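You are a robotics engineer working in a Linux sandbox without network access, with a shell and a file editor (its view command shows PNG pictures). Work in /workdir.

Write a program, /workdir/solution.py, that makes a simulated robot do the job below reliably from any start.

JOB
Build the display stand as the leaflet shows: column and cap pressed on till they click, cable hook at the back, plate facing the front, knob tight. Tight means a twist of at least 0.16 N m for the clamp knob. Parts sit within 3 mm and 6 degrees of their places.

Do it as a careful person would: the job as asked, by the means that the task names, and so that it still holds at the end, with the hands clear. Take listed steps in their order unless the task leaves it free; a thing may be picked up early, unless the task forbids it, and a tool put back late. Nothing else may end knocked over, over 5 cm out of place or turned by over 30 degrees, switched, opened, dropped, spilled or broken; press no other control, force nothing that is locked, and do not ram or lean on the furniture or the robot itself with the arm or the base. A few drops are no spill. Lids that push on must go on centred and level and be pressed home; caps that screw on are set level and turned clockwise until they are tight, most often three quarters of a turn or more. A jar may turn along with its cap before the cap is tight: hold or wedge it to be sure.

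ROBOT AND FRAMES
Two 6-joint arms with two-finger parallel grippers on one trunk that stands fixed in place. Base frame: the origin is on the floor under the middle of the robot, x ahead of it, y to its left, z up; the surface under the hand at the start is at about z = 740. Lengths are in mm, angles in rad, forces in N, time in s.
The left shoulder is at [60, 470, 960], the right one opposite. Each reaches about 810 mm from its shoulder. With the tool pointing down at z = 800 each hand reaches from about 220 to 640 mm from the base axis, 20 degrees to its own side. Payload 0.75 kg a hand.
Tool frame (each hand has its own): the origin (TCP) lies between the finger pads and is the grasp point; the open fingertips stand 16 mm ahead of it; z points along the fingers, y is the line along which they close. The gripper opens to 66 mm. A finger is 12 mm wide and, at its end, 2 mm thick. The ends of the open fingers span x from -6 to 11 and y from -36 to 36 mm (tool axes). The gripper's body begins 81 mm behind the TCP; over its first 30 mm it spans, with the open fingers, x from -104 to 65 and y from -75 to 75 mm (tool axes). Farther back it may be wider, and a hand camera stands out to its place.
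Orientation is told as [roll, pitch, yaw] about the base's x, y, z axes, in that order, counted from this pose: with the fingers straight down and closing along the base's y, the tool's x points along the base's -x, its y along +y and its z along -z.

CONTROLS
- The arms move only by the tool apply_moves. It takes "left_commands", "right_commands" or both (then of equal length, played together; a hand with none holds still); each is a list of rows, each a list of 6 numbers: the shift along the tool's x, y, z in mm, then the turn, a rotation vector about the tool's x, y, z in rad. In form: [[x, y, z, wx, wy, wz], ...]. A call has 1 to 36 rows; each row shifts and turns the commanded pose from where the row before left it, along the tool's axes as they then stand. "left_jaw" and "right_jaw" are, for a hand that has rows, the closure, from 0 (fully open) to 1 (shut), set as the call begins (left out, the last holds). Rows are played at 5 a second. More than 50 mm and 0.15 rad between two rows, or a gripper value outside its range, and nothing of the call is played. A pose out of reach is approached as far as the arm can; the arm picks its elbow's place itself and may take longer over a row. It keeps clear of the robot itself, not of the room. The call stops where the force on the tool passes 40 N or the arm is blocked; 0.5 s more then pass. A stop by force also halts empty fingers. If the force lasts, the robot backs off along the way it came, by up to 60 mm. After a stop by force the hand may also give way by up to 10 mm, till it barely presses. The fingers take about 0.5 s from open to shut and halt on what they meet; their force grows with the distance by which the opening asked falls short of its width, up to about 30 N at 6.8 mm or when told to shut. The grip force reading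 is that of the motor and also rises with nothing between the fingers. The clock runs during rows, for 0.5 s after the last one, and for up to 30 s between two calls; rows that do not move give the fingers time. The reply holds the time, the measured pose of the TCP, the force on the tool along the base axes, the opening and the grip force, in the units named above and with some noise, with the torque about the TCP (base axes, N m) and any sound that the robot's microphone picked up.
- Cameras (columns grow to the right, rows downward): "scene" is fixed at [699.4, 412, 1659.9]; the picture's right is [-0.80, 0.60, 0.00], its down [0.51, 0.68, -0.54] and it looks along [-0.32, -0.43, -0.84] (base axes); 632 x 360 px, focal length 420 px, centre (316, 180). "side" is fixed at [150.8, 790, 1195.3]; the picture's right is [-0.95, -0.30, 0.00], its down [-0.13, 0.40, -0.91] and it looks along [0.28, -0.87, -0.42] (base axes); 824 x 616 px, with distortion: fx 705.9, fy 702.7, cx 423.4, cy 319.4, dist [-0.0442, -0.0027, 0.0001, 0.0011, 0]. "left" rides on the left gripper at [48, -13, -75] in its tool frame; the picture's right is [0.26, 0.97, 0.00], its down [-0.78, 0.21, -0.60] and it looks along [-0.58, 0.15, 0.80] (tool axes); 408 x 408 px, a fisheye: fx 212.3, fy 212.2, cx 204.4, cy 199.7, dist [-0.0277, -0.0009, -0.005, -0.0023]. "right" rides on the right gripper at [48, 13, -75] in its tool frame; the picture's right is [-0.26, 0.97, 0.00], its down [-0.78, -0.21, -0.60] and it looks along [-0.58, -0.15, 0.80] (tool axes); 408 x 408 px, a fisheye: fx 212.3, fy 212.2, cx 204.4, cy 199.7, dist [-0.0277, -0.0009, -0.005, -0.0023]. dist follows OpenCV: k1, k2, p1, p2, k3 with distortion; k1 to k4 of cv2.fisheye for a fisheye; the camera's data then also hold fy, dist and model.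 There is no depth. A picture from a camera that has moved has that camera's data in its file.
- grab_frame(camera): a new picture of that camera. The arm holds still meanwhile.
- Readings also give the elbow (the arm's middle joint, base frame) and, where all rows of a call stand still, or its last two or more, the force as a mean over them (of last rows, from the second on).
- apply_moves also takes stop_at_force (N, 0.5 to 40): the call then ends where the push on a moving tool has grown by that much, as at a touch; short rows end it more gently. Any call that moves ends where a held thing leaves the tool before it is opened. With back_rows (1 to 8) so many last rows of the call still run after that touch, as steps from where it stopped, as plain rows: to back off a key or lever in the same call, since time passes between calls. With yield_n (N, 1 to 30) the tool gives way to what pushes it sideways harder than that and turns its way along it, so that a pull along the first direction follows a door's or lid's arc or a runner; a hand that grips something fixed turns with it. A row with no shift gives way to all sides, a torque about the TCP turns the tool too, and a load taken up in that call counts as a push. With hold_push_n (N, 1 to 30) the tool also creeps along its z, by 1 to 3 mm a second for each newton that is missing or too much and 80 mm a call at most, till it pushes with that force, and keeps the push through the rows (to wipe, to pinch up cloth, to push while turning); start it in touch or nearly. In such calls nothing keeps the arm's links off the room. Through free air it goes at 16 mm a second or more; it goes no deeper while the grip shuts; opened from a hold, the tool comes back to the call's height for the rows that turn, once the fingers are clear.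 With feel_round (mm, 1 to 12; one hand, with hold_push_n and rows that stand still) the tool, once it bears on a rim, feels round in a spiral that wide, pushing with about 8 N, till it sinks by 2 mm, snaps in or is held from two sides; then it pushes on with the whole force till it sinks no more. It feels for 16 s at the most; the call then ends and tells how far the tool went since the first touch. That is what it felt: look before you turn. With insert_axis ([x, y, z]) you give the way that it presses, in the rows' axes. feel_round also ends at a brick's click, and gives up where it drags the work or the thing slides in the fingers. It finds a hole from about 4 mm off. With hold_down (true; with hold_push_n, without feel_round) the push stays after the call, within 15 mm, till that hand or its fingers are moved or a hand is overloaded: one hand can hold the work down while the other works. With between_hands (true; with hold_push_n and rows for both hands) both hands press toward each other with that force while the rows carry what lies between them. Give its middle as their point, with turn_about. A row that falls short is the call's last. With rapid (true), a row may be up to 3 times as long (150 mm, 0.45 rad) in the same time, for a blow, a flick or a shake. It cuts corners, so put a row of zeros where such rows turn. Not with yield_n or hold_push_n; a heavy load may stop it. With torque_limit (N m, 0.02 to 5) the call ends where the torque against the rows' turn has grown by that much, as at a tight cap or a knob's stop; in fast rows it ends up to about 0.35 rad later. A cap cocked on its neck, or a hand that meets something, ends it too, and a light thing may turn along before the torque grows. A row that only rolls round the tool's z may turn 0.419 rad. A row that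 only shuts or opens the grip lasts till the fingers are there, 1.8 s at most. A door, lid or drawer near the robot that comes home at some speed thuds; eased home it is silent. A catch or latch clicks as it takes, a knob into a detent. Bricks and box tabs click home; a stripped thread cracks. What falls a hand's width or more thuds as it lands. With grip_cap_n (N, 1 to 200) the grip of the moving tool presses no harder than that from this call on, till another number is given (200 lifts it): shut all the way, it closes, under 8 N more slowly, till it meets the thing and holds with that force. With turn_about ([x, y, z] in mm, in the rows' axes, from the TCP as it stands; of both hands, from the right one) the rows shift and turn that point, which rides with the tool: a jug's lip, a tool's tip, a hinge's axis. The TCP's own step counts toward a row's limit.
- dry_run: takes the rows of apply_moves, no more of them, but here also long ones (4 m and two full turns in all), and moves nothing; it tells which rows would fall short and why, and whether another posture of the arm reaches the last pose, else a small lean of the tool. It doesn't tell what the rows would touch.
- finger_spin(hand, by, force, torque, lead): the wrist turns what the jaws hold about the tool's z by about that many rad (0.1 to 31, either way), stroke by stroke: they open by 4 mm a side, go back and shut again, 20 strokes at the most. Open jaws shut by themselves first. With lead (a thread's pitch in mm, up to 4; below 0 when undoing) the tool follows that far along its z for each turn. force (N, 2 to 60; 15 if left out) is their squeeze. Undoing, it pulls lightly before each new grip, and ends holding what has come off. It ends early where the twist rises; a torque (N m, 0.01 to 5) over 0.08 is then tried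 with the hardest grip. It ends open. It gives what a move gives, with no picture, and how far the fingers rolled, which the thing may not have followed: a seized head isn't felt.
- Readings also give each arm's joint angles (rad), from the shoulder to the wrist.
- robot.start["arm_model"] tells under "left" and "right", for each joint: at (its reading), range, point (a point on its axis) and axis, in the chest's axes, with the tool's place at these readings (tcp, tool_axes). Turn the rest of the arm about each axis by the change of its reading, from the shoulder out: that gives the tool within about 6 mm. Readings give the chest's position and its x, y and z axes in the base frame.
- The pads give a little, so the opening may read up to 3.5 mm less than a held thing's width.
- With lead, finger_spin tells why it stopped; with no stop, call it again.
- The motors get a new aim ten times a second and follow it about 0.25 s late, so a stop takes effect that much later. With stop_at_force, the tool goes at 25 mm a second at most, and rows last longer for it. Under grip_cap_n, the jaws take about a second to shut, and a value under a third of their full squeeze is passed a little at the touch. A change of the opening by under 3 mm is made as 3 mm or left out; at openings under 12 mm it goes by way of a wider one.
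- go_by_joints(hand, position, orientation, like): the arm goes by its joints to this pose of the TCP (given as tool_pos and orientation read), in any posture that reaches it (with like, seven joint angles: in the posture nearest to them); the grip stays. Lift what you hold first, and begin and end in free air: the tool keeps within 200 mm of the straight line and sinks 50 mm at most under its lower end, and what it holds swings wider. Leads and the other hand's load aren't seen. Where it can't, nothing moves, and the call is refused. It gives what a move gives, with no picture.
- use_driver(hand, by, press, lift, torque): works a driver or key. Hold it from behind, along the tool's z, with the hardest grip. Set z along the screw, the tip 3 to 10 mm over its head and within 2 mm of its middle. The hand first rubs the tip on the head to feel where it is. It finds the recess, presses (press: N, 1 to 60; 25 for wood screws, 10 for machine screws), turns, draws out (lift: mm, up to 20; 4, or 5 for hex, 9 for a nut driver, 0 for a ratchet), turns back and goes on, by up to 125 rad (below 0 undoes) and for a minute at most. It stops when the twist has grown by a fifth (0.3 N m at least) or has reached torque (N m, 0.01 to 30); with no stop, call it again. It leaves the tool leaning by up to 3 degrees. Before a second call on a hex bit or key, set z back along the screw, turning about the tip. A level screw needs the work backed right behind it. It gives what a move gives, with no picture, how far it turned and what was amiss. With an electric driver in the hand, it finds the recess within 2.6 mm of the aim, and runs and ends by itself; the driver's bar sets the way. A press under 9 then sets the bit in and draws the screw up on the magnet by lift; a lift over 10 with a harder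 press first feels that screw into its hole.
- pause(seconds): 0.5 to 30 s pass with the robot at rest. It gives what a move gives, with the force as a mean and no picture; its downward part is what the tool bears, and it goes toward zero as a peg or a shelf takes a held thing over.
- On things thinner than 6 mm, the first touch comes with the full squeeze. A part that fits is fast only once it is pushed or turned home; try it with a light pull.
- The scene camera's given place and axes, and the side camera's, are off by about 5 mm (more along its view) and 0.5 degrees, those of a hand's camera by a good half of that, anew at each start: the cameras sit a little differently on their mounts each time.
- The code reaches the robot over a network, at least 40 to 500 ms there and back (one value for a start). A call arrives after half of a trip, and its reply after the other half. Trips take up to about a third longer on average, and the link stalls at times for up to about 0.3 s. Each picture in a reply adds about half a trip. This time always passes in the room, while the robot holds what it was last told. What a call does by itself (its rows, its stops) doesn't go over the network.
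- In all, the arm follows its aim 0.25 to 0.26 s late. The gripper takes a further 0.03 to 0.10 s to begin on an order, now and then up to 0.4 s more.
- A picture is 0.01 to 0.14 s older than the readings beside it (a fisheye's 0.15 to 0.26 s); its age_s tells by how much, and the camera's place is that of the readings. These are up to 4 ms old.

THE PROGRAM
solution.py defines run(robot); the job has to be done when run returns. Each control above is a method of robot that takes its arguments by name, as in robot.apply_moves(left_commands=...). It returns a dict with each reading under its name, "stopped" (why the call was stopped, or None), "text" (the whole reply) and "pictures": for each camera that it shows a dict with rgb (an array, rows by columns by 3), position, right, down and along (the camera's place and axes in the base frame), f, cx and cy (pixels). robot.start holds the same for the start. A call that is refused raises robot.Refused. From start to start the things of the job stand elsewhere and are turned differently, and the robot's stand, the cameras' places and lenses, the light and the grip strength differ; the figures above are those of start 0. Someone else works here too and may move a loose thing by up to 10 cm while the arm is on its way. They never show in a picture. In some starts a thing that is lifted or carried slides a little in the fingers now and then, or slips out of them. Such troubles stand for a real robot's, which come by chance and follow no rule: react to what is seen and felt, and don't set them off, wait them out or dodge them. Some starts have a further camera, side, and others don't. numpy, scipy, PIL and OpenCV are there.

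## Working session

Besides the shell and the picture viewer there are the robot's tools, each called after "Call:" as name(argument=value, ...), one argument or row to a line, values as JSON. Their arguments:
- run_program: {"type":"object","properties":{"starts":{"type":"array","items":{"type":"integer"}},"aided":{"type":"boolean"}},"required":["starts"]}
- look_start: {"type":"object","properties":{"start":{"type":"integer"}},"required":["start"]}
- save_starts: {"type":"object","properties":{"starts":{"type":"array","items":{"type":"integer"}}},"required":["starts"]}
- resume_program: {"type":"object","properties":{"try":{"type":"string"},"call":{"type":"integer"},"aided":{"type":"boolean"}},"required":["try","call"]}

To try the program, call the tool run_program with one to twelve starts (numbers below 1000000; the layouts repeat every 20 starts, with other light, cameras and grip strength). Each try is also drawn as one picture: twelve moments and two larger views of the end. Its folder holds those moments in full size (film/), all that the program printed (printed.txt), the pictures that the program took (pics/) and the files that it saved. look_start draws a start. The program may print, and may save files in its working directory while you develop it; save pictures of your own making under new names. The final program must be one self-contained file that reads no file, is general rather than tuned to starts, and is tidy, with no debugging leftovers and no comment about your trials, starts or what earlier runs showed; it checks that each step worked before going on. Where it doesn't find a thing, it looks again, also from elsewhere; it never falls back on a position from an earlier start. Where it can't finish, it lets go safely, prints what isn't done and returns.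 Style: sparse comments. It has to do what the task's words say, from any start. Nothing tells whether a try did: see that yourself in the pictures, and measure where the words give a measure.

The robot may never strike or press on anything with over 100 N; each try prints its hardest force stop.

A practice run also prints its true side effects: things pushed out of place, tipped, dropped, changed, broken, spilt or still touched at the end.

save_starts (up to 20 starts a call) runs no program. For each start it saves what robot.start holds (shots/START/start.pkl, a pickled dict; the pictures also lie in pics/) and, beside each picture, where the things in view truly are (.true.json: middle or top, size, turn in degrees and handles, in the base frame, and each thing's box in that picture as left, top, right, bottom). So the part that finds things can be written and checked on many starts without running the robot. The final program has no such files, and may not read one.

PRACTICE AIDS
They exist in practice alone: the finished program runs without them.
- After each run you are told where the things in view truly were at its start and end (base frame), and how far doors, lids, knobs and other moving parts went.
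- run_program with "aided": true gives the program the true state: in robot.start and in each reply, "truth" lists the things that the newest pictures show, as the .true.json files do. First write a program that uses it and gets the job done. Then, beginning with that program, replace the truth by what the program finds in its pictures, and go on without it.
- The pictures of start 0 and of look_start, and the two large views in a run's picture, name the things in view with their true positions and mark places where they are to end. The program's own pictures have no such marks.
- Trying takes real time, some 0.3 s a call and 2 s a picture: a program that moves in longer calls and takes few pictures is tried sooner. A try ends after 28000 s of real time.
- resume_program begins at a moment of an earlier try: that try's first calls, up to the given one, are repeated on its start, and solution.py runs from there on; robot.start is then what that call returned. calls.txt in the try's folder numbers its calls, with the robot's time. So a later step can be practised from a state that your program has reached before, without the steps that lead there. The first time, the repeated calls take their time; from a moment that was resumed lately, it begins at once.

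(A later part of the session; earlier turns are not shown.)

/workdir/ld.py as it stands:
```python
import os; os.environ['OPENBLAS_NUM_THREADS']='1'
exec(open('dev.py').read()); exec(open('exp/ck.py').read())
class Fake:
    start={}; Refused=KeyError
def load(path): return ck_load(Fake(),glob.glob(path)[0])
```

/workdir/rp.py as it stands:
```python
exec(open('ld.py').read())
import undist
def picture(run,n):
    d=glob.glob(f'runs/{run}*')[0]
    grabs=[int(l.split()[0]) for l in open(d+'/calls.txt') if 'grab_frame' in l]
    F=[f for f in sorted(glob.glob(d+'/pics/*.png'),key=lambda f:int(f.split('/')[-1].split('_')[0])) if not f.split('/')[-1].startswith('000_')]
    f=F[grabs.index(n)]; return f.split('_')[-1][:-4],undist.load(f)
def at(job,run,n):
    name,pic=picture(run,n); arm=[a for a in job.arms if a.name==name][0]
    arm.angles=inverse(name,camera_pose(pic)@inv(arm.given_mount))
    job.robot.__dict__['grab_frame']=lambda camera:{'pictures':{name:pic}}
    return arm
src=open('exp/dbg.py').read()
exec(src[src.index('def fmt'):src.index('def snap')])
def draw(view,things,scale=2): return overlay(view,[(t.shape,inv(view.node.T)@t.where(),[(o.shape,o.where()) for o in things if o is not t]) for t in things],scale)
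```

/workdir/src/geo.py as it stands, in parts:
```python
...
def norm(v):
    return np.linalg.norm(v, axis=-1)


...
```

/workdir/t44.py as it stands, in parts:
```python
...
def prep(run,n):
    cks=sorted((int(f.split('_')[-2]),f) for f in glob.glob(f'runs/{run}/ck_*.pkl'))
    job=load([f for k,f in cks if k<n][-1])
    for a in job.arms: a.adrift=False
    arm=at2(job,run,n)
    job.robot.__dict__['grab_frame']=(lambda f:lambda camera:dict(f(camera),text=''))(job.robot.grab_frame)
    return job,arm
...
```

```bash
cd /workdir; cat src/job.py; cat exp/dbg.py; cat t44.py
```

```text
# The job

CLICKING = ("column", "cap")
PRESSES = (10, 15, 19, 22, 25, 28, 31, 34)
# Feeling for the post would swing these thin rings round in the fingers, so they are first set down anew this often
PECKS = {"boot": 4, "clip": 2}
PITCH, STROKE, KNOB_OPENING, KNOB_GRIP = 1.25, 2.4, 40.0, 22.0
TIGHT = 0.34


class Job(Worker):
    def __init__(self, robot):
        super().__init__(robot)
        self.steps, self.done, self.site = make_steps(), 0, pose()

    def run(self):
        try:
            self.persist(self.survey, 2)
            self.build()
        except (Defeat, self.robot.Refused) as reason:
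            print(f"Giving up: {reason}. Not done: {', '.join(step.kind for step in self.steps[self.done:])}.")
        self.clear_hands()

    def build(self):
        for step in self.steps[self.done:]:
            self.sounds.clear()
            self.persist(functools.partial(self.advance, step), 30)
            print(f"The {step.kind} is on.")
            self.done += 1

    def clear_hands(self):
        for arm in self.arms:
            try:
                self.recover(None)
                if arm.held:
                    spot = self.planner.choose_spot(self.step_of(arm.held), arm)[1]
                    self.let_go(arm) if spot is None else self.put(arm, spot)
                self.park(arm)
            except (Trouble, self.robot.Refused) as trouble:
                print(f"The {arm.name} hand may not be clear: {trouble}.")

    def part(self, kind):
        return self.scene.parts(kind)[0]

    def step_of(self, part):
        return next(step for step in self.steps if step.kind == part.kind and step.part in (None, part))

    def holder(self):
        return next((arm for arm in self.arms if arm.held), None)

    def clicked(self):
        """Whether a catch has snapped shut in this step, and not popped open since."""
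        heard = " ".join(self.sounds)
        return heard.rfind("snap") > heard.rfind("pop")

    def survey(self):
        self.park(self.arms[0])
        self.search(SEARCH_ORDER, usual_rests)
        if not self.scene.parts("foot"):
            raise Trouble("the foot was not found")
        self.scene.furnish()
        return True

    def advance(self, step):
        """Takes a step one stage further. Returns whether it is complete."""
        arm = self.holder()
        if step.part:
            return self.secure(step)
        if step.kind == "column" and norm((self.part("foot").T - self.site)[:3, 3]) > 20:
            self.draw_near()
        elif not arm:
            self.fetch(step)
        elif arm.held.kind != step.kind:
            self.set_down(arm)
        else:
            self.deliver(step, arm)
        return False

    def draw_near(self):
        """Slides the foot to where both hands can work on it, after clearing its way."""
        foot = self.part("foot")
        plan = self.planner.choose_drag(foot, self.steps)
        if not plan:
            self.site = foot.T
            return
        arm, tool, path, blockers, whole_way = plan
        keep_clear = [(foot.shape, T) for T in whole_way[::-3]]
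        for part in [holder.held for holder in self.arms if holder.held] + blockers:
            if not part.parent:
                hand, grip, width = self.planner.choose_pick(self.step_of(part), part, keep_clear)
                self.pick(hand, part, grip, width)
            self.set_down(part.parent, keep_clear)
        self.drag(arm, foot, tool, path)

    def set_down(self, arm, keep_clear=()):
        spot = self.planner.choose_spot(self.step_of(arm.held), arm, keep_clear)[1]
        if spot is None:
            raise Trouble(f"there is no room to put the {arm.held.kind} down")
        self.put(arm, spot)

    def fetch(self, step):
        parts = [part for part in self.scene.parts(step.kind) if not part.parent]
        if len(parts) < sum(later.kind == step.kind for later in self.steps[self.done:]):
            return self.seek(step)
        step.maybe_on = False
        for part in parts:
            with contextlib.suppress(OutOfReach):
                arm, tool, width = self.planner.choose_pick(step, part)
                return self.pick(arm, part, tool, width)
        if step.kind not in RINGS or lean(part.T) > 0.3:
            self.find_again(part)
            raise OutOfReach(f"neither hand can get at the {step.kind}")
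        arm, tool, pull = self.planner.choose_rake(part)
        self.rake(arm, part, tool, pull)

    def seek(self, step):
        """Looks for a missing part by turns on the table and on its post, onto which it may have dropped."""
        step.searches += 1
        if step.searches > 8:
            raise Defeat(f"the {step.kind} was not found")
        if step.maybe_on:
            step.part = Thing(self.belief, step.kind, step.rest, np.zeros(6), self.part(step.base))
            step.part.rest_at(step.rest)
            self.scene.things.append(step.part)
        else:
            self.search([[step.kind]], all_rests)
        step.maybe_on = not step.maybe_on

    def deliver(self, step, arm):
        """Installs the part in the hand, or puts it down where it can be taken in a better way."""
        cost, seat, low = self.planner.choose_seat(step, arm)
        cost += 3 * max(self.mishaps - 1, 0)
        if cost > step.detour() + 0.5:
            other, spot = self.planner.choose_spot(step, arm)
            if spot is not None and other + step.detour() <= cost:
                step.regrasps += 1
                return self.put(arm, spot)
        if not np.isfinite(cost):
            raise Trouble(f"the {step.kind} can neither be installed nor put down")
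        self.install(step, arm, seat, low)

    def install(self, step, arm, seat, low):
        part, base = arm.held, self.part(step.base)
        step.maybe_on = True
        self.thread(step, arm, seat)
        G, origin = raised(base.where() @ seat, low) @ inv(part.T), part.T[:3, 3]
        if step.kind in CLICKING:
            with contextlib.suppress(Trouble):
                self.lead_down(arm, G, origin)
            self.press(arm, G, origin)
            if not self.entered(step, arm, seat):
                raise Trouble(f"the {part.kind} did not go in straight")
        step.part, part.parent, arm.held = part, base, None
        part.rest_at(step.rest)
        if step.kind not in CLICKING + ("knob",):
            self.lead_down(arm, G, origin)
        self.let_go(arm)

    def offset(self, step, arm, seat):
        return difference(self.part(step.base).where() @ seat, arm.held.where())

    def entered(self, step, arm, seat):
        """Whether the part in the hand is on its post."""
        if step.kind in CLICKING and self.clicked():
            return True
        if self.offset(step, arm, seat)[2] < step.entry - 3.5:
            self.look(arm, arm.held)
        d = self.offset(step, arm, seat)
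        return d[2] < step.entry - 3.5 and norm(d[:2]) < 4 and norm(d[3:5]) < 0.1

    def thread(self, step, arm, seat):
        """Gets the part in the hand onto the tip of its post."""
        part, base, planned, misses = arm.held, self.part(step.base), arm.held.T, 0
        offset = functools.partial(self.offset, step, arm, seat)

        def goal(height):
            return raised(base.where() @ seat, max(step.entry + height, 0)) @ inv(part.T)

        self.go(arm, arm.solve(goal(HOVER)))
        for _ in range(9):
            self.check_hold(arm, planned, base.root())
            near = norm(offset()[:2]) < 5
            arm.settle(goal(8), 1.2, part.T[:3, 3])
            if near and norm(offset()[:2]) < 2.5:
                arm.straight(goal(-8 if step.base == "arm" else -11), 4, learn=False)
                if self.entered(step, arm, seat):
                    return
                misses += 1
                if misses > PECKS.get(part.kind, 0) and norm(offset()[3:5]) < 0.1:
                    arm.feel_for_hole()
                    if self.entered(step, arm, seat):
                        return
            if offset()[2] < step.entry + 4:
                arm.straight(raised(arm.where(), step.entry + HOVER - offset()[2]))
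        raise Trouble(f"the {part.kind} does not go onto its place")

    def lead_down(self, arm, G, point):
        arm.straight(G, learn=False)
        for force in (6, 12):
            if (arm.where() - G)[2, 3] > 6:
                arm.exert(G, [-force * UP] * 2, point)

    def press(self, arm, G, point):
        """Pushes down ever harder, till a click is heard or the fingers slide."""
        for force in PRESSES:
            if self.clicked() or (G - arm.where())[2, 3] > 6 or arm.exert(G, [-force * UP] * 2, point):
                break
        arm.relax()

    def inspect(self, step):
        """Looks at a part on its post. Returns how high it is over its seat, or None if it is not there."""
        part = step.part
        turns = np.arange(-0.7, 0.51, 0.05) if step.kind == "plate" else [0.0]
        poses = [raised(step.rest, height) @ pose(R=rz(turn))
                 for height in np.arange(0, step.entry, 1.5) for turn in turns]
        for attempt in range(3):
            arm, q = self.planner.choose_view(part, attempt > 0)
            self.go(arm, q, OPEN)
            if self.scene.choose_fit(self.look(arm, part.root()), part, poses):
                return part.T[2, 3] - step.seat[2, 3]
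        return None

    def secure(self, step):
        """Checks a part on its post and works on what is amiss. Returns whether all is well."""
        if step.kind in CLICKING and self.clicked():
            return True
        part, height = step.part, self.inspect(step)
        if height is None:
            self.scene.lose(part)
            step.part, step.fast, step.maybe_on = None, False, False
            raise Trouble(f"the {step.kind} is not on its post")
        if step.kind == "knob":
            return self.clamp(step, height)
        if step.kind in CLICKING and (step.pushes < 2 or height > 0.8):
            self.press_with_tips(step)
        elif height > (6 if step.base == "arm" else 3) + step.pushes:
            self.push_home(step)
        else:
            part.rest_at(step.rest @ pose(R=rz(heading(inv(step.rest) @ part.T) * (step.kind == "plate"))))
            return True
        return False

    def press_with_tips(self, step):
        point = [14.6, 0, COLUMN_LENGTH] if step.kind == "column" else [0, 0, CAP_TOP]
        tools = [turn @ aim(point, 0, slant) @ pose(-TIP)
                 for turn in turns_of(step.kind) for slant in np.arange(0, 0.9, 0.1)]
        arm, tool, _ = self.planner.choose_touch(step.part, tools, 0)
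        self.reach(arm, step.part, tool, 0)
        self.press(arm, step.part.where() @ tool, TIP)
        step.pushes += 1
        self.scene.withdraw(arm)

    def push_home(self, step):
        """Takes hold of a part that is stuck on its post, and leads it down."""
        part, grasps = step.part, all_grasps(step.kind)
        fit, low = step.fit(grasps)
        usable = np.isfinite(fit) & (grasps.width == grasps.width[0])
        step.pushes += 1
        arm, tool, width = self.planner.choose_touch(part, grasps.tool[usable], grasps.width[0])
        self.grasp(arm, part, tool, width)
        lowest = low[norm(difference(tool, grasps.tool)).argmin()]
        height = min(lowest, part.T[2, 3] - step.seat[2, 3])
        self.lead_down(arm, raised(part.parent.where() @ step.seat, height - 3) @ tool, PAD)
        part.rest_at(step.rest)
        self.let_go(arm)

    # The knob

    def clamp(self, step, height):
        plate = self.part("plate")
        if not step.fast:
            self.tighten(step, height)
            return False
        if self.inspect(self.step_of(plate)) is None:
            raise Trouble("the plate cannot be seen")
        askew = wrap(heading(plate.where()) - heading(self.part("foot").T))
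        if abs(askew) < 0.055:
            return True
        self.slacken(step)
        self.swivel(plate, 0.03 - askew)
        return False

    def at_knob(self, arm, height, roll, above=0.0):
        """The joint readings that put the pads round the knob and the roll axis on the stud, or the hand above that."""
        middle = apply(self.part("arm").where() @ self.steps[-1].seat, (KNOB_GRIP + height + above) * UP)
        x, y, _ = middle - shoulder(arm.name)
        G = aim(middle, np.arctan2(y, x), above / 200) @ arm.flange.T @ arm.drift.T
        return np.r_[arm.solve(G)[:5], SIDE[arm.name] * roll]

    def come_to_knob(self, height, roll):
        arm = min(self.arms, key=lambda a: strain(self.at_knob(a, height, 0), True))
        self.go(arm, self.at_knob(arm, height, roll, 50), KNOB_OPENING + 4)
        for above in (20, 0):
            self.look(arm, self.part("foot"))
            arm.straight(arm.links(self.at_knob(arm, height, roll, above))[1], 5)
        return arm

    def hold_knob(self, arm, height, roll):
        arm.settle(arm.links(self.at_knob(arm, height, roll))[1], 1.5, PAD * UP)
        arm.grip(0)
        if not 26 < arm.width < 34:
            raise Trouble("the fingers did not shut on the knob")

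    def tighten(self, step, height):
        arm = self.come_to_knob(height, -STROKE)
        for _ in range(13):
            self.hold_knob(arm, height, -STROKE)
            if arm.roll(2 * STROKE - 0.3, 0.3 if height > 3.5 else 0.13, torque_limit=0.25) and self.twist_home(arm):
                step.fast, height = True, 0
                break
            turned = SIDE[arm.name] * arm.q[5] + STROKE
            height = max(height - PITCH * turned / (2 * np.pi), 0)
            arm.grip(KNOB_OPENING)
            arm.roll(-turned, 0.4)
        step.part.rest_at(raised(step.rest, height))
        self.let_go(arm)

    def twist_home(self, arm):
        """Turns on in small steps till the twist tells that the knob is tight."""
        arm.relax()
        for turn in [0.05] + [0.03] * 12:
            arm.roll(turn, 0.1)
            if arm.twist > TIGHT:
                return True
        return False

    def slacken(self, step):
        arm = self.come_to_knob(0, 1.0)
        self.hold_knob(arm, 0, 1.0)
        step.fast = False
        arm.roll(-2.0, 0.13)
        self.let_go(arm)

    def swivel(self, plate, angle):
        """Turns the plate on the stud by the top edge of its blade."""
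        tools = [aim([46.6, 0, 52], yaw, slant) @ pose(-PAD)
                 for yaw in (np.pi / 2, -np.pi / 2) for slant in np.arange(-0.4, 0.7, 0.1)]
        goal = plate.T @ pose(R=rz(angle))
        arm, tool, width = self.planner.choose_touch(plate, tools, 3.2)
        self.grasp(arm, plate, tool, width)
        plate.rest_at(goal)
        arm.straight(plate.where() @ tool, 2, learn=False)
        arm.settle(plate.where() @ tool, 1.0)
        self.let_go(arm)


def run(robot):
    Job(robot).run()
import time
CUR={}; LOG=[]; T0=time.time(); FROM=None; SNAP=True
def pr(*a): print(f'[{JOB.robot.n}]',*a,flush=True)
def fmt(T): return f'({T[0,3]:.1f},{T[1,3]:.1f},{T[2,3]:.1f} y{np.degrees(heading(T)):.1f} t{np.degrees(lean(T)):.1f})'
def f6(d): return '['+' '.join(f'{x:.1f}' for x in d*spread_of(1,57.3))+']'
def overlay(view,items,scale=2,gamma=0.7):
    im=cv2.resize((255*(view.rgb/255.)**gamma).astype(np.uint8),None,fx=scale,fy=scale,interpolation=cv2.INTER_CUBIC)
    for shape,X,others in items:
        p,t,m,w,c=view.edges(shape,X,others)
        if not len(p): continue
        uv,n,J=view.linearise(X,p,t,m); o,st=view.search(uv,n,1)
        for q,a,b in zip(uv,o,st):
            cv2.circle(im,tuple(((q+0.5)*scale*16-8).astype(int)),12,(0,255,0) if abs(a)<0.8 and b>0.3 else (255,0,255),-1,cv2.LINE_AA,4)
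    return im
def snap(view,things,tag):
    im=overlay(view,[(t.shape,inv(view.node.T)@t.where(),[(o.shape,o.where()) for o in things if o is not t]) for t in things])
    cv2.imwrite(f'v{JOB.robot.n:04d}_{tag}.jpg',im[...,::-1])
def wrap_method(cls,name,before=None,after=None):
    f=getattr(cls,name)
    def g(s,*a,**k):
        m=before(s,*a,**k) if before else None
        r=f(s,*a,**k)
        if after: after(r,m,s,*a,**k)
        return r
    setattr(cls,name,g)
def true_of(kind,near):
    c=[t for t in JOB.robot.truth or [] if NAMES.get(t['name'],[0])[0]==kind]
    if not c: return ''
    t=min(c,key=lambda t:norm(t['centre']-near[:3,3])); return f"true{t['centre']} y{t['yaw']-90:.0f} t{t['tilt']} mine{apply(near,NAMES[t['name']][1]).round(0)}"
def _refit(r,m,s,view,thing):
    pr(f'    refit {thing.kind} {r:.2f} moved {f6(difference(m,thing.T))}')
    CUR['tag']=thing.kind
wrap_method(Scene,'refit',lambda s,v,t:t.T,_refit)
def _cf(r,m,s,view,thing,*a):
    pr(f'    seen on post {thing.kind} {r:.2f} {fmt(thing.T)}',true_of(thing.kind,thing.where())); snap(view,s.things,'post_'+thing.kind)
wrap_method(Scene,'choose_fit',None,_cf)
wrap_method(Scene,'find',None,lambda r,m,s,kinds,views,*a:pr('  find',kinds,len(views),'views; missing',r))
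def _call(r,m,s,control,**o):
    for l in r['text'].split('\n'):
        if not l.startswith(('t:','left_','right_','chest','stops so far')) and 'joints allow' not in l and l.strip(): pr('   >>',l[:200])
wrap_method(Arm,'call',None,_call)
def _settle(r,m,s,G,*a,**k): pr(f'    settle {r:.1f} in {JOB.robot.n-m} calls {f6(difference(G,s.where()))}')
wrap_method(Arm,'settle',lambda s,*a,**k:JOB.robot.n,_settle)
wrap_method(Worker,'reach',lambda s,arm,part,tool,w:pr(f'  reach {arm.name} {part.kind} at {fmt(part.where())} tilt {np.degrees(tilt(part.where()@tool)):.0f} q {arm.solve(part.where()@tool)}',true_of(part.kind,part.where())))
wrap_method(Worker,'pick',None,lambda r,m,s,arm,part,tool,w:pr(f'  picked width {arm.width} off {f6(difference(pose(PAD),part.T@tool@pose(PAD)))}'))
wrap_method(Worker,'put',lambda s,arm,spot:pr('  put',fmt(spot)))
wrap_method(Worker,'drag',lambda s,arm,foot,tool,path:pr('  drag',fmt(path[0]),fmt(path[-1])),lambda r,m,s,arm,foot,*a:pr('  dragged',fmt(foot.T),true_of('foot',foot.T)))
def _inst(s,step,arm,seat,low): CUR.update(step=step,seat=seat); pr(f'  install {step.kind} {arm.name} low {low:.0f} entry {step.entry:.0f} tilt {np.degrees(tilt(s.part(step.base).where()@seat@inv(arm.held.T))):.0f}')
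wrap_method(Job,'install',_inst,lambda r,m,s,*a:CUR.clear())
_look0=Worker.look
def _look(s,arm,*d):
    try: return _look0(s,arm,*d)
    finally:
        snap(s.views[-1],s.scene.things,d[0].kind if d else 'x')
        if 'step' in CUR and arm.held: pr('     on seat',f6(difference(s.part(CUR['step'].base).where()@CUR['seat'],arm.held.where())))
Worker.look=_look
wrap_method(Arm,'exert',None,lambda r,m,s,G,forces,*a,**k:pr(f'    exert {norm(forces[0]):.0f} d {(s.where()-G)[:3,3].round(1)} F {JOB.robot.last[s.name+"_force"]}'))
wrap_method(Arm,'roll',None,lambda r,m,arm,a,st,**k:pr(f'    roll {a:.2f} to {arm.q[5]:.2f} twist {arm.twist} w {arm.width} {r}'))
wrap_method(Arm,'learn',None,lambda r,m,arm,short,side:pr(f'        learn {arm.name[0]} short {(1e3*short).round()} side {side.round(1)} bias {(1e3*arm.bias).round()} lag {(1e3*arm.lag).round()}'))
wrap_method(Arm,'grip',None,lambda r,m,arm,o:pr(f'    grip {o:.0f} -> {arm.width}'))
wrap_method(Arm,'feel_for_hole',lambda arm:pr('    feel'))
wrap_method(Worker,'rake',lambda s,arm,part,tool,pull:pr('  rake',pull),lambda r,m,s,arm,part,*a:pr('  raked',fmt(part.T),true_of(part.kind,part.T)))
wrap_method(Worker,'find_again',lambda s,t:pr('  find_again',t.kind))
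wrap_method(Job,'push_home',lambda s,t:pr('  push_home',t.kind))
wrap_method(Job,'press_with_tips',lambda s,t:pr('  press_with_tips',t.kind))
wrap_method(Job,'seek',lambda s,t:pr('  seek',t.kind))
wrap_method(Room,'withdraw',lambda s,a:pr('    withdraw',a.name))
def _anch(r,m,s,view): pr('    anchor',r)
wrap_method(Scene,'anchor',None,_anch)
def _surv(r,m,s):
    for t in s.scene.things: pr('   ',t.kind,fmt(t.T),true_of(t.kind,t.T))
wrap_method(Job,'survey',None,_surv)
wrap_method(Job,'twist_home',None,lambda r,m,s,arm:pr(f'    twist_home {r} {arm.q[5]:.2f} twist {arm.twist}'))
wrap_method(Job,'swivel',lambda s,p,a:pr(f'  swivel {np.degrees(a):.1f}'))
class Stop(Exception): pass
TROUBLES=[0]; MOST=9; LIMIT=8500
def _rec(s,t):
    TROUBLES[0]+=t is not None
    if TROUBLES[0]>MOST: raise Stop()
wrap_method(Worker,'recover',_rec)
def _adv(s,*a):
    if time.time()-T0>LIMIT: raise Stop()
    name=a[0].kind if a else 'near'; ck_save(s,name); pr('==',name,f'real {time.time()-T0:.0f} sim {JOB.robot.t:.0f}')
wrap_method(Job,'advance',_adv)
def run(robot):
    try: run2(robot)
    except Stop: print('STOPPED: too many troubles')
def run2(robot):
    global JOB
    if FROM:
        JOB=ck_load(robot,FROM)
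        try: JOB.build()
        except Defeat as t: print('gave up',t)
        JOB.clear_hands()
    else:
        JOB=Job(Counter(robot)); JOB.run()
    pr('end',f'real {time.time()-T0:.0f}')
exec(open('t21.py').read().split("if __name__")[0])
import time
def prep(run,n):
    cks=sorted((int(f.split('_')[-2]),f) for f in glob.glob(f'runs/{run}/ck_*.pkl'))
    job=load([f for k,f in cks if k<n][-1])
    for a in job.arms: a.adrift=False
    arm=at2(job,run,n)
    job.robot.__dict__['grab_frame']=(lambda f:lambda camera:dict(f(camera),text=''))(job.robot.grab_frame)
    return job,arm
if __name__=='__main__':
  ims=[]
  _ab=Belief.absorb
  for run,n in (('029_start46',100),('029_start44',286)):
    job,arm=prep(run,n); part=arm.held; T0=part.T
    view=job.shoot(arm)
    job.belief.absorb([job.scene.sight(view,t) for t in job.scene.things if t is not part])
    ims.append(draw(view,[part]))
    def ab(s,sights,*a,**k):
        r=_ab(s,sights,*a,**k); x=sights[0]; print(f'  score {x.score:.2f} count {x.count:.0f} support {x.support:.0f} merit {x.support-0.2*x.count:.0f}',f6(difference(T0,part.T))); return r
    Belief.absorb=ab
    print(job.scene.refit(view,part)); Belief.absorb=_ab
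    ims.append(draw(view,[part]))
  from undist import sheet
  sheet([i[100:500,150:650] for i in ims],2,'pics/a.png')
```

```bash
cd /workdir; cp -r src old/src_0350; cat t21.py; cat t42.py; cat show.py; cat exp/ck.py; ls runs | tail -40
```

```text
# dataset: states just before choose_fit
exec(open('rp.py').read())
import re
def cases():
    for d in sorted(glob.glob('runs/025_start*')):
        run=d.split('/')[1]
        cks=sorted((int(f.split('_')[-2]),f) for f in glob.glob(d+'/ck_*.pkl'))
        last=None
        for l in open(d+'/printed.txt'):
            m=re.match(r'\[(\d+)\]     seen on post (\w+) ([\d.]+) (\(.*?\)) ?(.*)',l)
            if m:
                n=int(m[1]); c=[x for x in cks if x[0]<n][-1]
                yield run,n,m[2],float(m[3]),m[4],m[5],c
def prepare(run,n,ck):
    job=load(ck)
    for a in job.arms: a.calibrated=True; a.adrift=False
    arm=at(job,run+'/',n) if 0 else at2(job,run,n)
    if arm.partner.held is None: arm.partner.angles=posture(arm.partner,*PARK); arm.partner.reading=forward(arm.partner.name,arm.partner.angles)
    arm.width=OPEN
    return job,arm
def at2(job,run,n):
    d='runs/'+run
    grabs=[int(l.split()[0]) for l in open(d+'/calls.txt') if 'grab_frame' in l]
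    F=[f for f in sorted(glob.glob(d+'/pics/*.png'),key=lambda f:int(f.split('/')[-1].split('_')[0])) if not f.split('/')[-1].startswith('000_')]
    f=F[grabs.index(n)]; name,pic=f.split('_')[-1][:-4],undist.load(f)
    arm=[a for a in job.arms if a.name==name][0]
    arm.angles=inverse(name,camera_pose(pic)@inv(arm.given_mount))
    job.robot.__dict__['grab_frame']=lambda camera:{'pictures':{name:pic}}
    return arm
if __name__=='__main__':
    for c in cases(): print(*c[:6],c[6][0])
exec(open('t21.py').read().split("if __name__")[0])
import time
job=load('runs/028_start38/ck_0060_column.pkl')
for a in job.arms: a.adrift=False
arm=at2(job,'028_start38',63)
job.robot.__dict__['grab_frame']=(lambda f:lambda camera:dict(f(camera),text=''))(job.robot.grab_frame)
part=arm.held
view=job.shoot(arm)
job.belief.absorb([job.scene.sight(view,t) for t in job.scene.things if t is not part])
s=job.belief.save()
for i in range(6):
    job.belief.restore(s); t=time.time()
    r=job.scene.refit(view,part); print(round(r,2),apply(part.where(),[0,0,100]),np.degrees(lean(part.where())),time.time()-t)
import sys,glob,cv2,numpy as np
from undist import sheet
d=sorted(glob.glob(f'runs/{sys.argv[1]}*'))[0]; F=sorted(glob.glob(d+'/v*.jpg'))
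if len(sys.argv)==2: print(' '.join(f.split('/')[-1][1:-4] for f in F)); sys.exit()
ims=[]
for a in sys.argv[2:]:
    f=[x for x in F if x.split('/')[-1].startswith('v%04d'%int(a))][0]; im=cv2.imread(f)[...,::-1].copy()
    cv2.putText(im,f.split('/')[-1][1:-4],(5,20),0,0.6,(255,255,0),2); ims.append(im)
n=1 if len(ims)==1 else 2 if len(ims)<=4 else 3
if len(ims)>2: ims=[cv2.resize(i,None,fx=.8 if n==2 else .6,fy=.8 if n==2 else .6,interpolation=cv2.INTER_AREA) for i in ims]
sheet(ims,n,'pics/a.png')
import pickle,io,os
class Counter:
    def __init__(s,robot,n=0): s.__dict__.update(r=robot,n=n,start=robot.start,Refused=robot.Refused,truth=robot.start.get('truth'),last=robot.start,t=0)
    def __getattr__(s,k):
        f=getattr(s.r,k)
        def g(**o):
            r=f(**o); s.n+=1; s.last=r; s.t=r.get('t',s.t)
            if 'truth' in r and r.get('pictures'): s.truth=r['truth']
            return r
        return g
def ck_save(job,name):
    robot=job.robot; ids={id(v):k for k,v in SHAPES.items()}
    class P(pickle.Pickler):
        def persistent_id(self,o):
            if isinstance(o,type) and globals().get(o.__name__) is o: return ('class',o.__name__)
            if o is robot: return ('robot',0)
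            if id(o) in ids: return ('shape',ids[id(o)])
    with open(f'ck_{robot.n:04d}_{name}.pkl','wb') as f: P(f).dump(job)
def ck_load(robot,path):
    robot=Counter(robot,int(os.path.basename(path).split('_')[1]))
    class U(pickle.Unpickler):
        def persistent_load(self,p): return globals()[p[1]] if p[0]=='class' else robot if p[0]=='robot' else SHAPES[p[1]]
    return U(open(path,'rb')).load()
021_start0
022_start0
023_start0
024_start0
024_start16
024_start2
024_start9
025_start13
025_start14
025_start16
025_start19
025_start2
025_start3
025_start5
025_start7
027_start0
028_start21
028_start22
028_start26
028_start28
028_start29
028_start30
028_start33
028_start34
028_start35
028_start37
028_start38
028_start39
029_start40
029_start43
029_start44
029_start45
029_start46
029_start47
029_start49
029_start51
029_start52
029_start53
029_start56
029_start58
```

```bash
cd /workdir; cat > t45.py <<'E'
import glob,re,sys,numpy as np
for f in sorted(glob.glob('runs/02[89]_start*/printed.txt')):
    for l in open(f):
        m=re.match(r'\[(\d+)\]\s+refit (\w+) ([\d.]+) moved \[(.*)\]',l)
        if m:
            d=np.array(m[4].split(),float)
            if np.linalg.norm(d[3:])>7.5 or np.linalg.norm(d[:3])>9 or float(m[3])<0.45: print(f.split('/')[1],m[1],m[2],m[3],d)
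E
python3 t45.py
```

```text
028_start22 243 washer 0.71 [  1.7  -0.    1.4   0.3 -10.8  -0.7]
028_start30 137 spacer 0.00 [0. 0. 0. 0. 0. 0.]
028_start30 139 spacer 0.00 [0. 0. 0. 0. 0. 0.]
028_start30 208 spacer 0.74 [ 3.6  0.1  1.8  0.3 -9.7  0.2]
028_start35 82 boot 0.00 [0. 0. 0. 0. 0. 0.]
028_start35 84 boot 0.00 [0. 0. 0. 0. 0. 0.]
028_start35 117 boot 0.67 [ -0.1  -7.3  -6.2 -23.6  -0.2   0.1]
028_start35 124 boot 0.78 [-0.   5.4 11.9  6.7  0.3  0.4]
028_start37 149 spacer 0.57 [  1.5   0.4 -10.5   0.1   2.2   0. ]
028_start38 63 column 0.44 [ 34.   -1.    2.4  -1.1 -16.6   0.2]
028_start38 75 column 0.00 [0. 0. 0. 0. 0. 0.]
028_start38 77 column 0.00 [0. 0. 0. 0. 0. 0.]
028_start39 86 boot 0.66 [  7.  -14.2  -0.2   0.1   0.    0.7]
028_start39 122 clip 0.64 [ -7.   -8.2  -0.1   0.   -0.  -18.1]
029_start40 62 boot 0.64 [  6.1  -0.2  -6.    0.2 -22.6  -0.7]
029_start40 68 boot 0.87 [-3.6  0.1  8.3 -0.   4.6  0. ]
029_start40 134 spacer 0.30 [-40.6 -10.8  10.9   3.9  -4.7  -1.1]
029_start40 136 spacer 0.53 [-30.4  -8.6  -8.1  -4.    4.5  -2.3]
029_start43 51 column 0.43 [ 0.4  0.3 -2.3  0.4  0.4 -0. ]
029_start43 169 spacer 0.66 [-6.  -0.4  3.2  0.1 66.9  0.6]
029_start43 180 spacer 0.49 [ -0.4  -1.2 -14.8  -1.2   2.    0.3]
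029_start43 182 spacer 0.39 [-0.  -0.3 -0.2 -0.4 -0.2 -0.1]
029_start43 186 spacer 0.40 [-1.8  0.  -0.2  0.6  0.5 -0.1]
029_start43 188 spacer 0.41 [-3.8  0.2 -6.3  0.3  9.   0.1]
029_start43 215 spacer 0.54 [ 16.9   0.4  16.    0.2 -87.1   0.6]
029_start44 91 boot 0.59 [-22.7  -0.1  -1.9   0.  -14.7  -0. ]
029_start44 286 clip 0.61 [  8.4   0.  -11.3  -0.6 -37.2   0.1]
029_start45 145 boot 0.44 [-0.7  0.1 -0.4  0.  -1.2 -0.2]
029_start46 100 clip 0.68 [  5.5   0.2 -13.1  -0.2 -37.3   0.1]
029_start47 82 boot 0.71 [ 5.1 -8.9 -0.  -0.  -0.  -2.9]
029_start47 103 boot 0.84 [-0.2  0.8  2.3 -8.1  0.2  0.2]
029_start47 125 boot 0.60 [  0.7  15.2   2.5 -13.9   0.    0.5]
029_start47 128 boot 0.59 [ -0.7 -14.1  -6.   14.2   0.3   0.3]
029_start47 132 boot 0.66 [  0.1  -7.3  -6.9 -23.5   0.1  -0.2]
029_start47 143 boot 0.41 [ 0.4  0.7 -0.2 -0.1 -0.  -1.3]
029_start47 145 boot 0.42 [ 0.6  1.4 -0.2 -0.1  0.  -0.7]
029_start47 196 clip 0.79 [  5.1   0.1 -11.8   0.3 -38.3  -0.3]
029_start49 99 clip 0.42 [ 0.7 -0.1 -0.3  0.3  0.8  0.1]
029_start49 101 clip 0.44 [ 0.4 -0.1 -0.1  0.  -0.1  0.1]
029_start49 238 washer 0.44 [ 0.1 -0.1  0.6  0.7 -0.  -0. ]
029_start49 289 cap 0.42 [ 1.8  0.  -2.2  0.  -0.6 -0.1]
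029_start52 130 boot 0.74 [ 12.8   0.2 -11.9   0.2 -39.6   0.1]
029_start52 139 boot 0.36 [  8.4   3.1 -12.6   4.5  -9.2  -7.6]
029_start52 141 boot 0.38 [-11.1   4.3  -1.4   4.3  -5.2   1.4]
029_start52 143 boot 0.00 [0. 0. 0. 0. 0. 0.]
029_start52 148 boot 0.37 [ 0.6 -3.7  2.3 -2.  -0.6 -0.1]
029_start52 151 boot 0.00 [0. 0. 0. 0. 0. 0.]
029_start52 153 boot 0.00 [0. 0. 0. 0. 0. 0.]
029_start53 177 boot 0.61 [-0.1  0.5 -0.8 13.1 -0.4 -0. ]
029_start53 298 clip 0.58 [-1.   0.1 -0.7 -1.1  8.9  0.3]
029_start58 56 column 0.63 [10.3  0.3  5.4  0.4 -2.4 -1.3]
029_start58 100 boot 0.70 [-16.9   0.4  -7.    0.1  40.9  -0.6]
029_start58 110 boot 0.37 [ 0.8  1.6  3.2  0.5  2.8 -0.2]
029_start58 112 boot 0.60 [-1.9 -0.8 14.7 -0.5  2.5 -0.7]
029_start58 122 boot 0.00 [0. 0. 0. 0. 0. 0.]
029_start58 124 boot 0.37 [ 2.4  0.4 -0.  -3.2  2.7 -4.4]
029_start58 126 boot 0.35 [-15.2   0.5  11.8  -3.5   9.9  -2.2]
029_start58 128 boot 0.40 [ 0.   2.2 -3.6  5.7  2.8  3.7]
029_start58 130 boot 0.33 [ 0.6 -2.4  8.5 -2.5  8.8  0.5]
029_start58 134 boot 0.00 [0. 0. 0. 0. 0. 0.]
029_start58 136 boot 0.00 [0. 0. 0. 0. 0. 0.]
029_start58 212 clip 0.79 [-27.   -0.5  -2.7   0.  -13.6  -0. ]
029_start58 293 foot 0.33 [-3.   1.2 -0.   0.  -0.  -0.6]
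029_start58 340 clip 0.56 [18.6  0.5 -4.7  0.2 18.6 -0.4]
029_start58 403 spacer 0.54 [  9.8 -31.8   0.1  -6.   -7.6  -5. ]
```

```bash
cd /workdir; cat rp.py; cat > t46.py <<'E'
exec(open('t44.py').read().split("if __name__=='__main__':\n  ims")[0])
CASES=[('028_start22',243),('028_start30',208),('028_start35',117),('028_start35',124),('028_start37',149),('028_start38',63),
('029_start40',62),('029_start40',68),('029_start40',134),('029_start43',169),('029_start43',215),('029_start44',91),('029_start44',286),('029_start46',100),
('029_start47',103),('029_start47',125),('029_start47',128),('029_start47',132),('029_start47',196),('029_start52',130),('029_start53',177),('029_start53',298),
('029_start58',56),('029_start58',100),('029_start58',212),('029_start58',340)]
if __name__=='__main__':
  for run,n in CASES:
    cks=sorted((int(f.split('_')[-2]),f) for f in glob.glob(f'runs/{run}/ck_*.pkl'))
    k=[k for k,f in cks if k<n][-1]
    job,arm=prep(run,n); print(run,n,k,arm.held and arm.held.kind)
E
python3 t46.py
```

```text
exec(open('ld.py').read())
import undist
def picture(run,n):
    d=glob.glob(f'runs/{run}*')[0]
    grabs=[int(l.split()[0]) for l in open(d+'/calls.txt') if 'grab_frame' in l]
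    F=[f for f in sorted(glob.glob(d+'/pics/*.png'),key=lambda f:int(f.split('/')[-1].split('_')[0])) if not f.split('/')[-1].startswith('000_')]
    f=F[grabs.index(n)]; return f.split('_')[-1][:-4],undist.load(f)
def at(job,run,n):
    name,pic=picture(run,n); arm=[a for a in job.arms if a.name==name][0]
    arm.angles=inverse(name,camera_pose(pic)@inv(arm.given_mount))
    job.robot.__dict__['grab_frame']=lambda camera:{'pictures':{name:pic}}
    return arm
src=open('exp/dbg.py').read()
exec(src[src.index('def fmt'):src.index('def snap')])
def draw(view,things,scale=2): return overlay(view,[(t.shape,inv(view.node.T)@t.where(),[(o.shape,o.where()) for o in things if o is not t]) for t in things],scale)
028_start22 243 231 washer
028_start30 208 196 spacer
028_start35 117 108 None
028_start35 124 117 boot
028_start37 149 147 spacer
028_start38 63 60 column
029_start40 62 52 None
029_start40 68 62 boot
029_start40 134 132 None
029_start43 169 167 spacer
029_start43 215 190 spacer
029_start44 91 89 boot
029_start44 286 284 clip
029_start46 100 98 clip
029_start47 103 90 boot
029_start47 125 123 boot
029_start47 128 126 boot
029_start47 132 130 boot
029_start47 196 186 None
029_start52 130 119 None
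029_start53 177 138 boot
029_start53 298 260 clip
029_start58 56 44 None
029_start58 100 91 None
029_start58 212 209 clip
029_start58 340 319 clip
```

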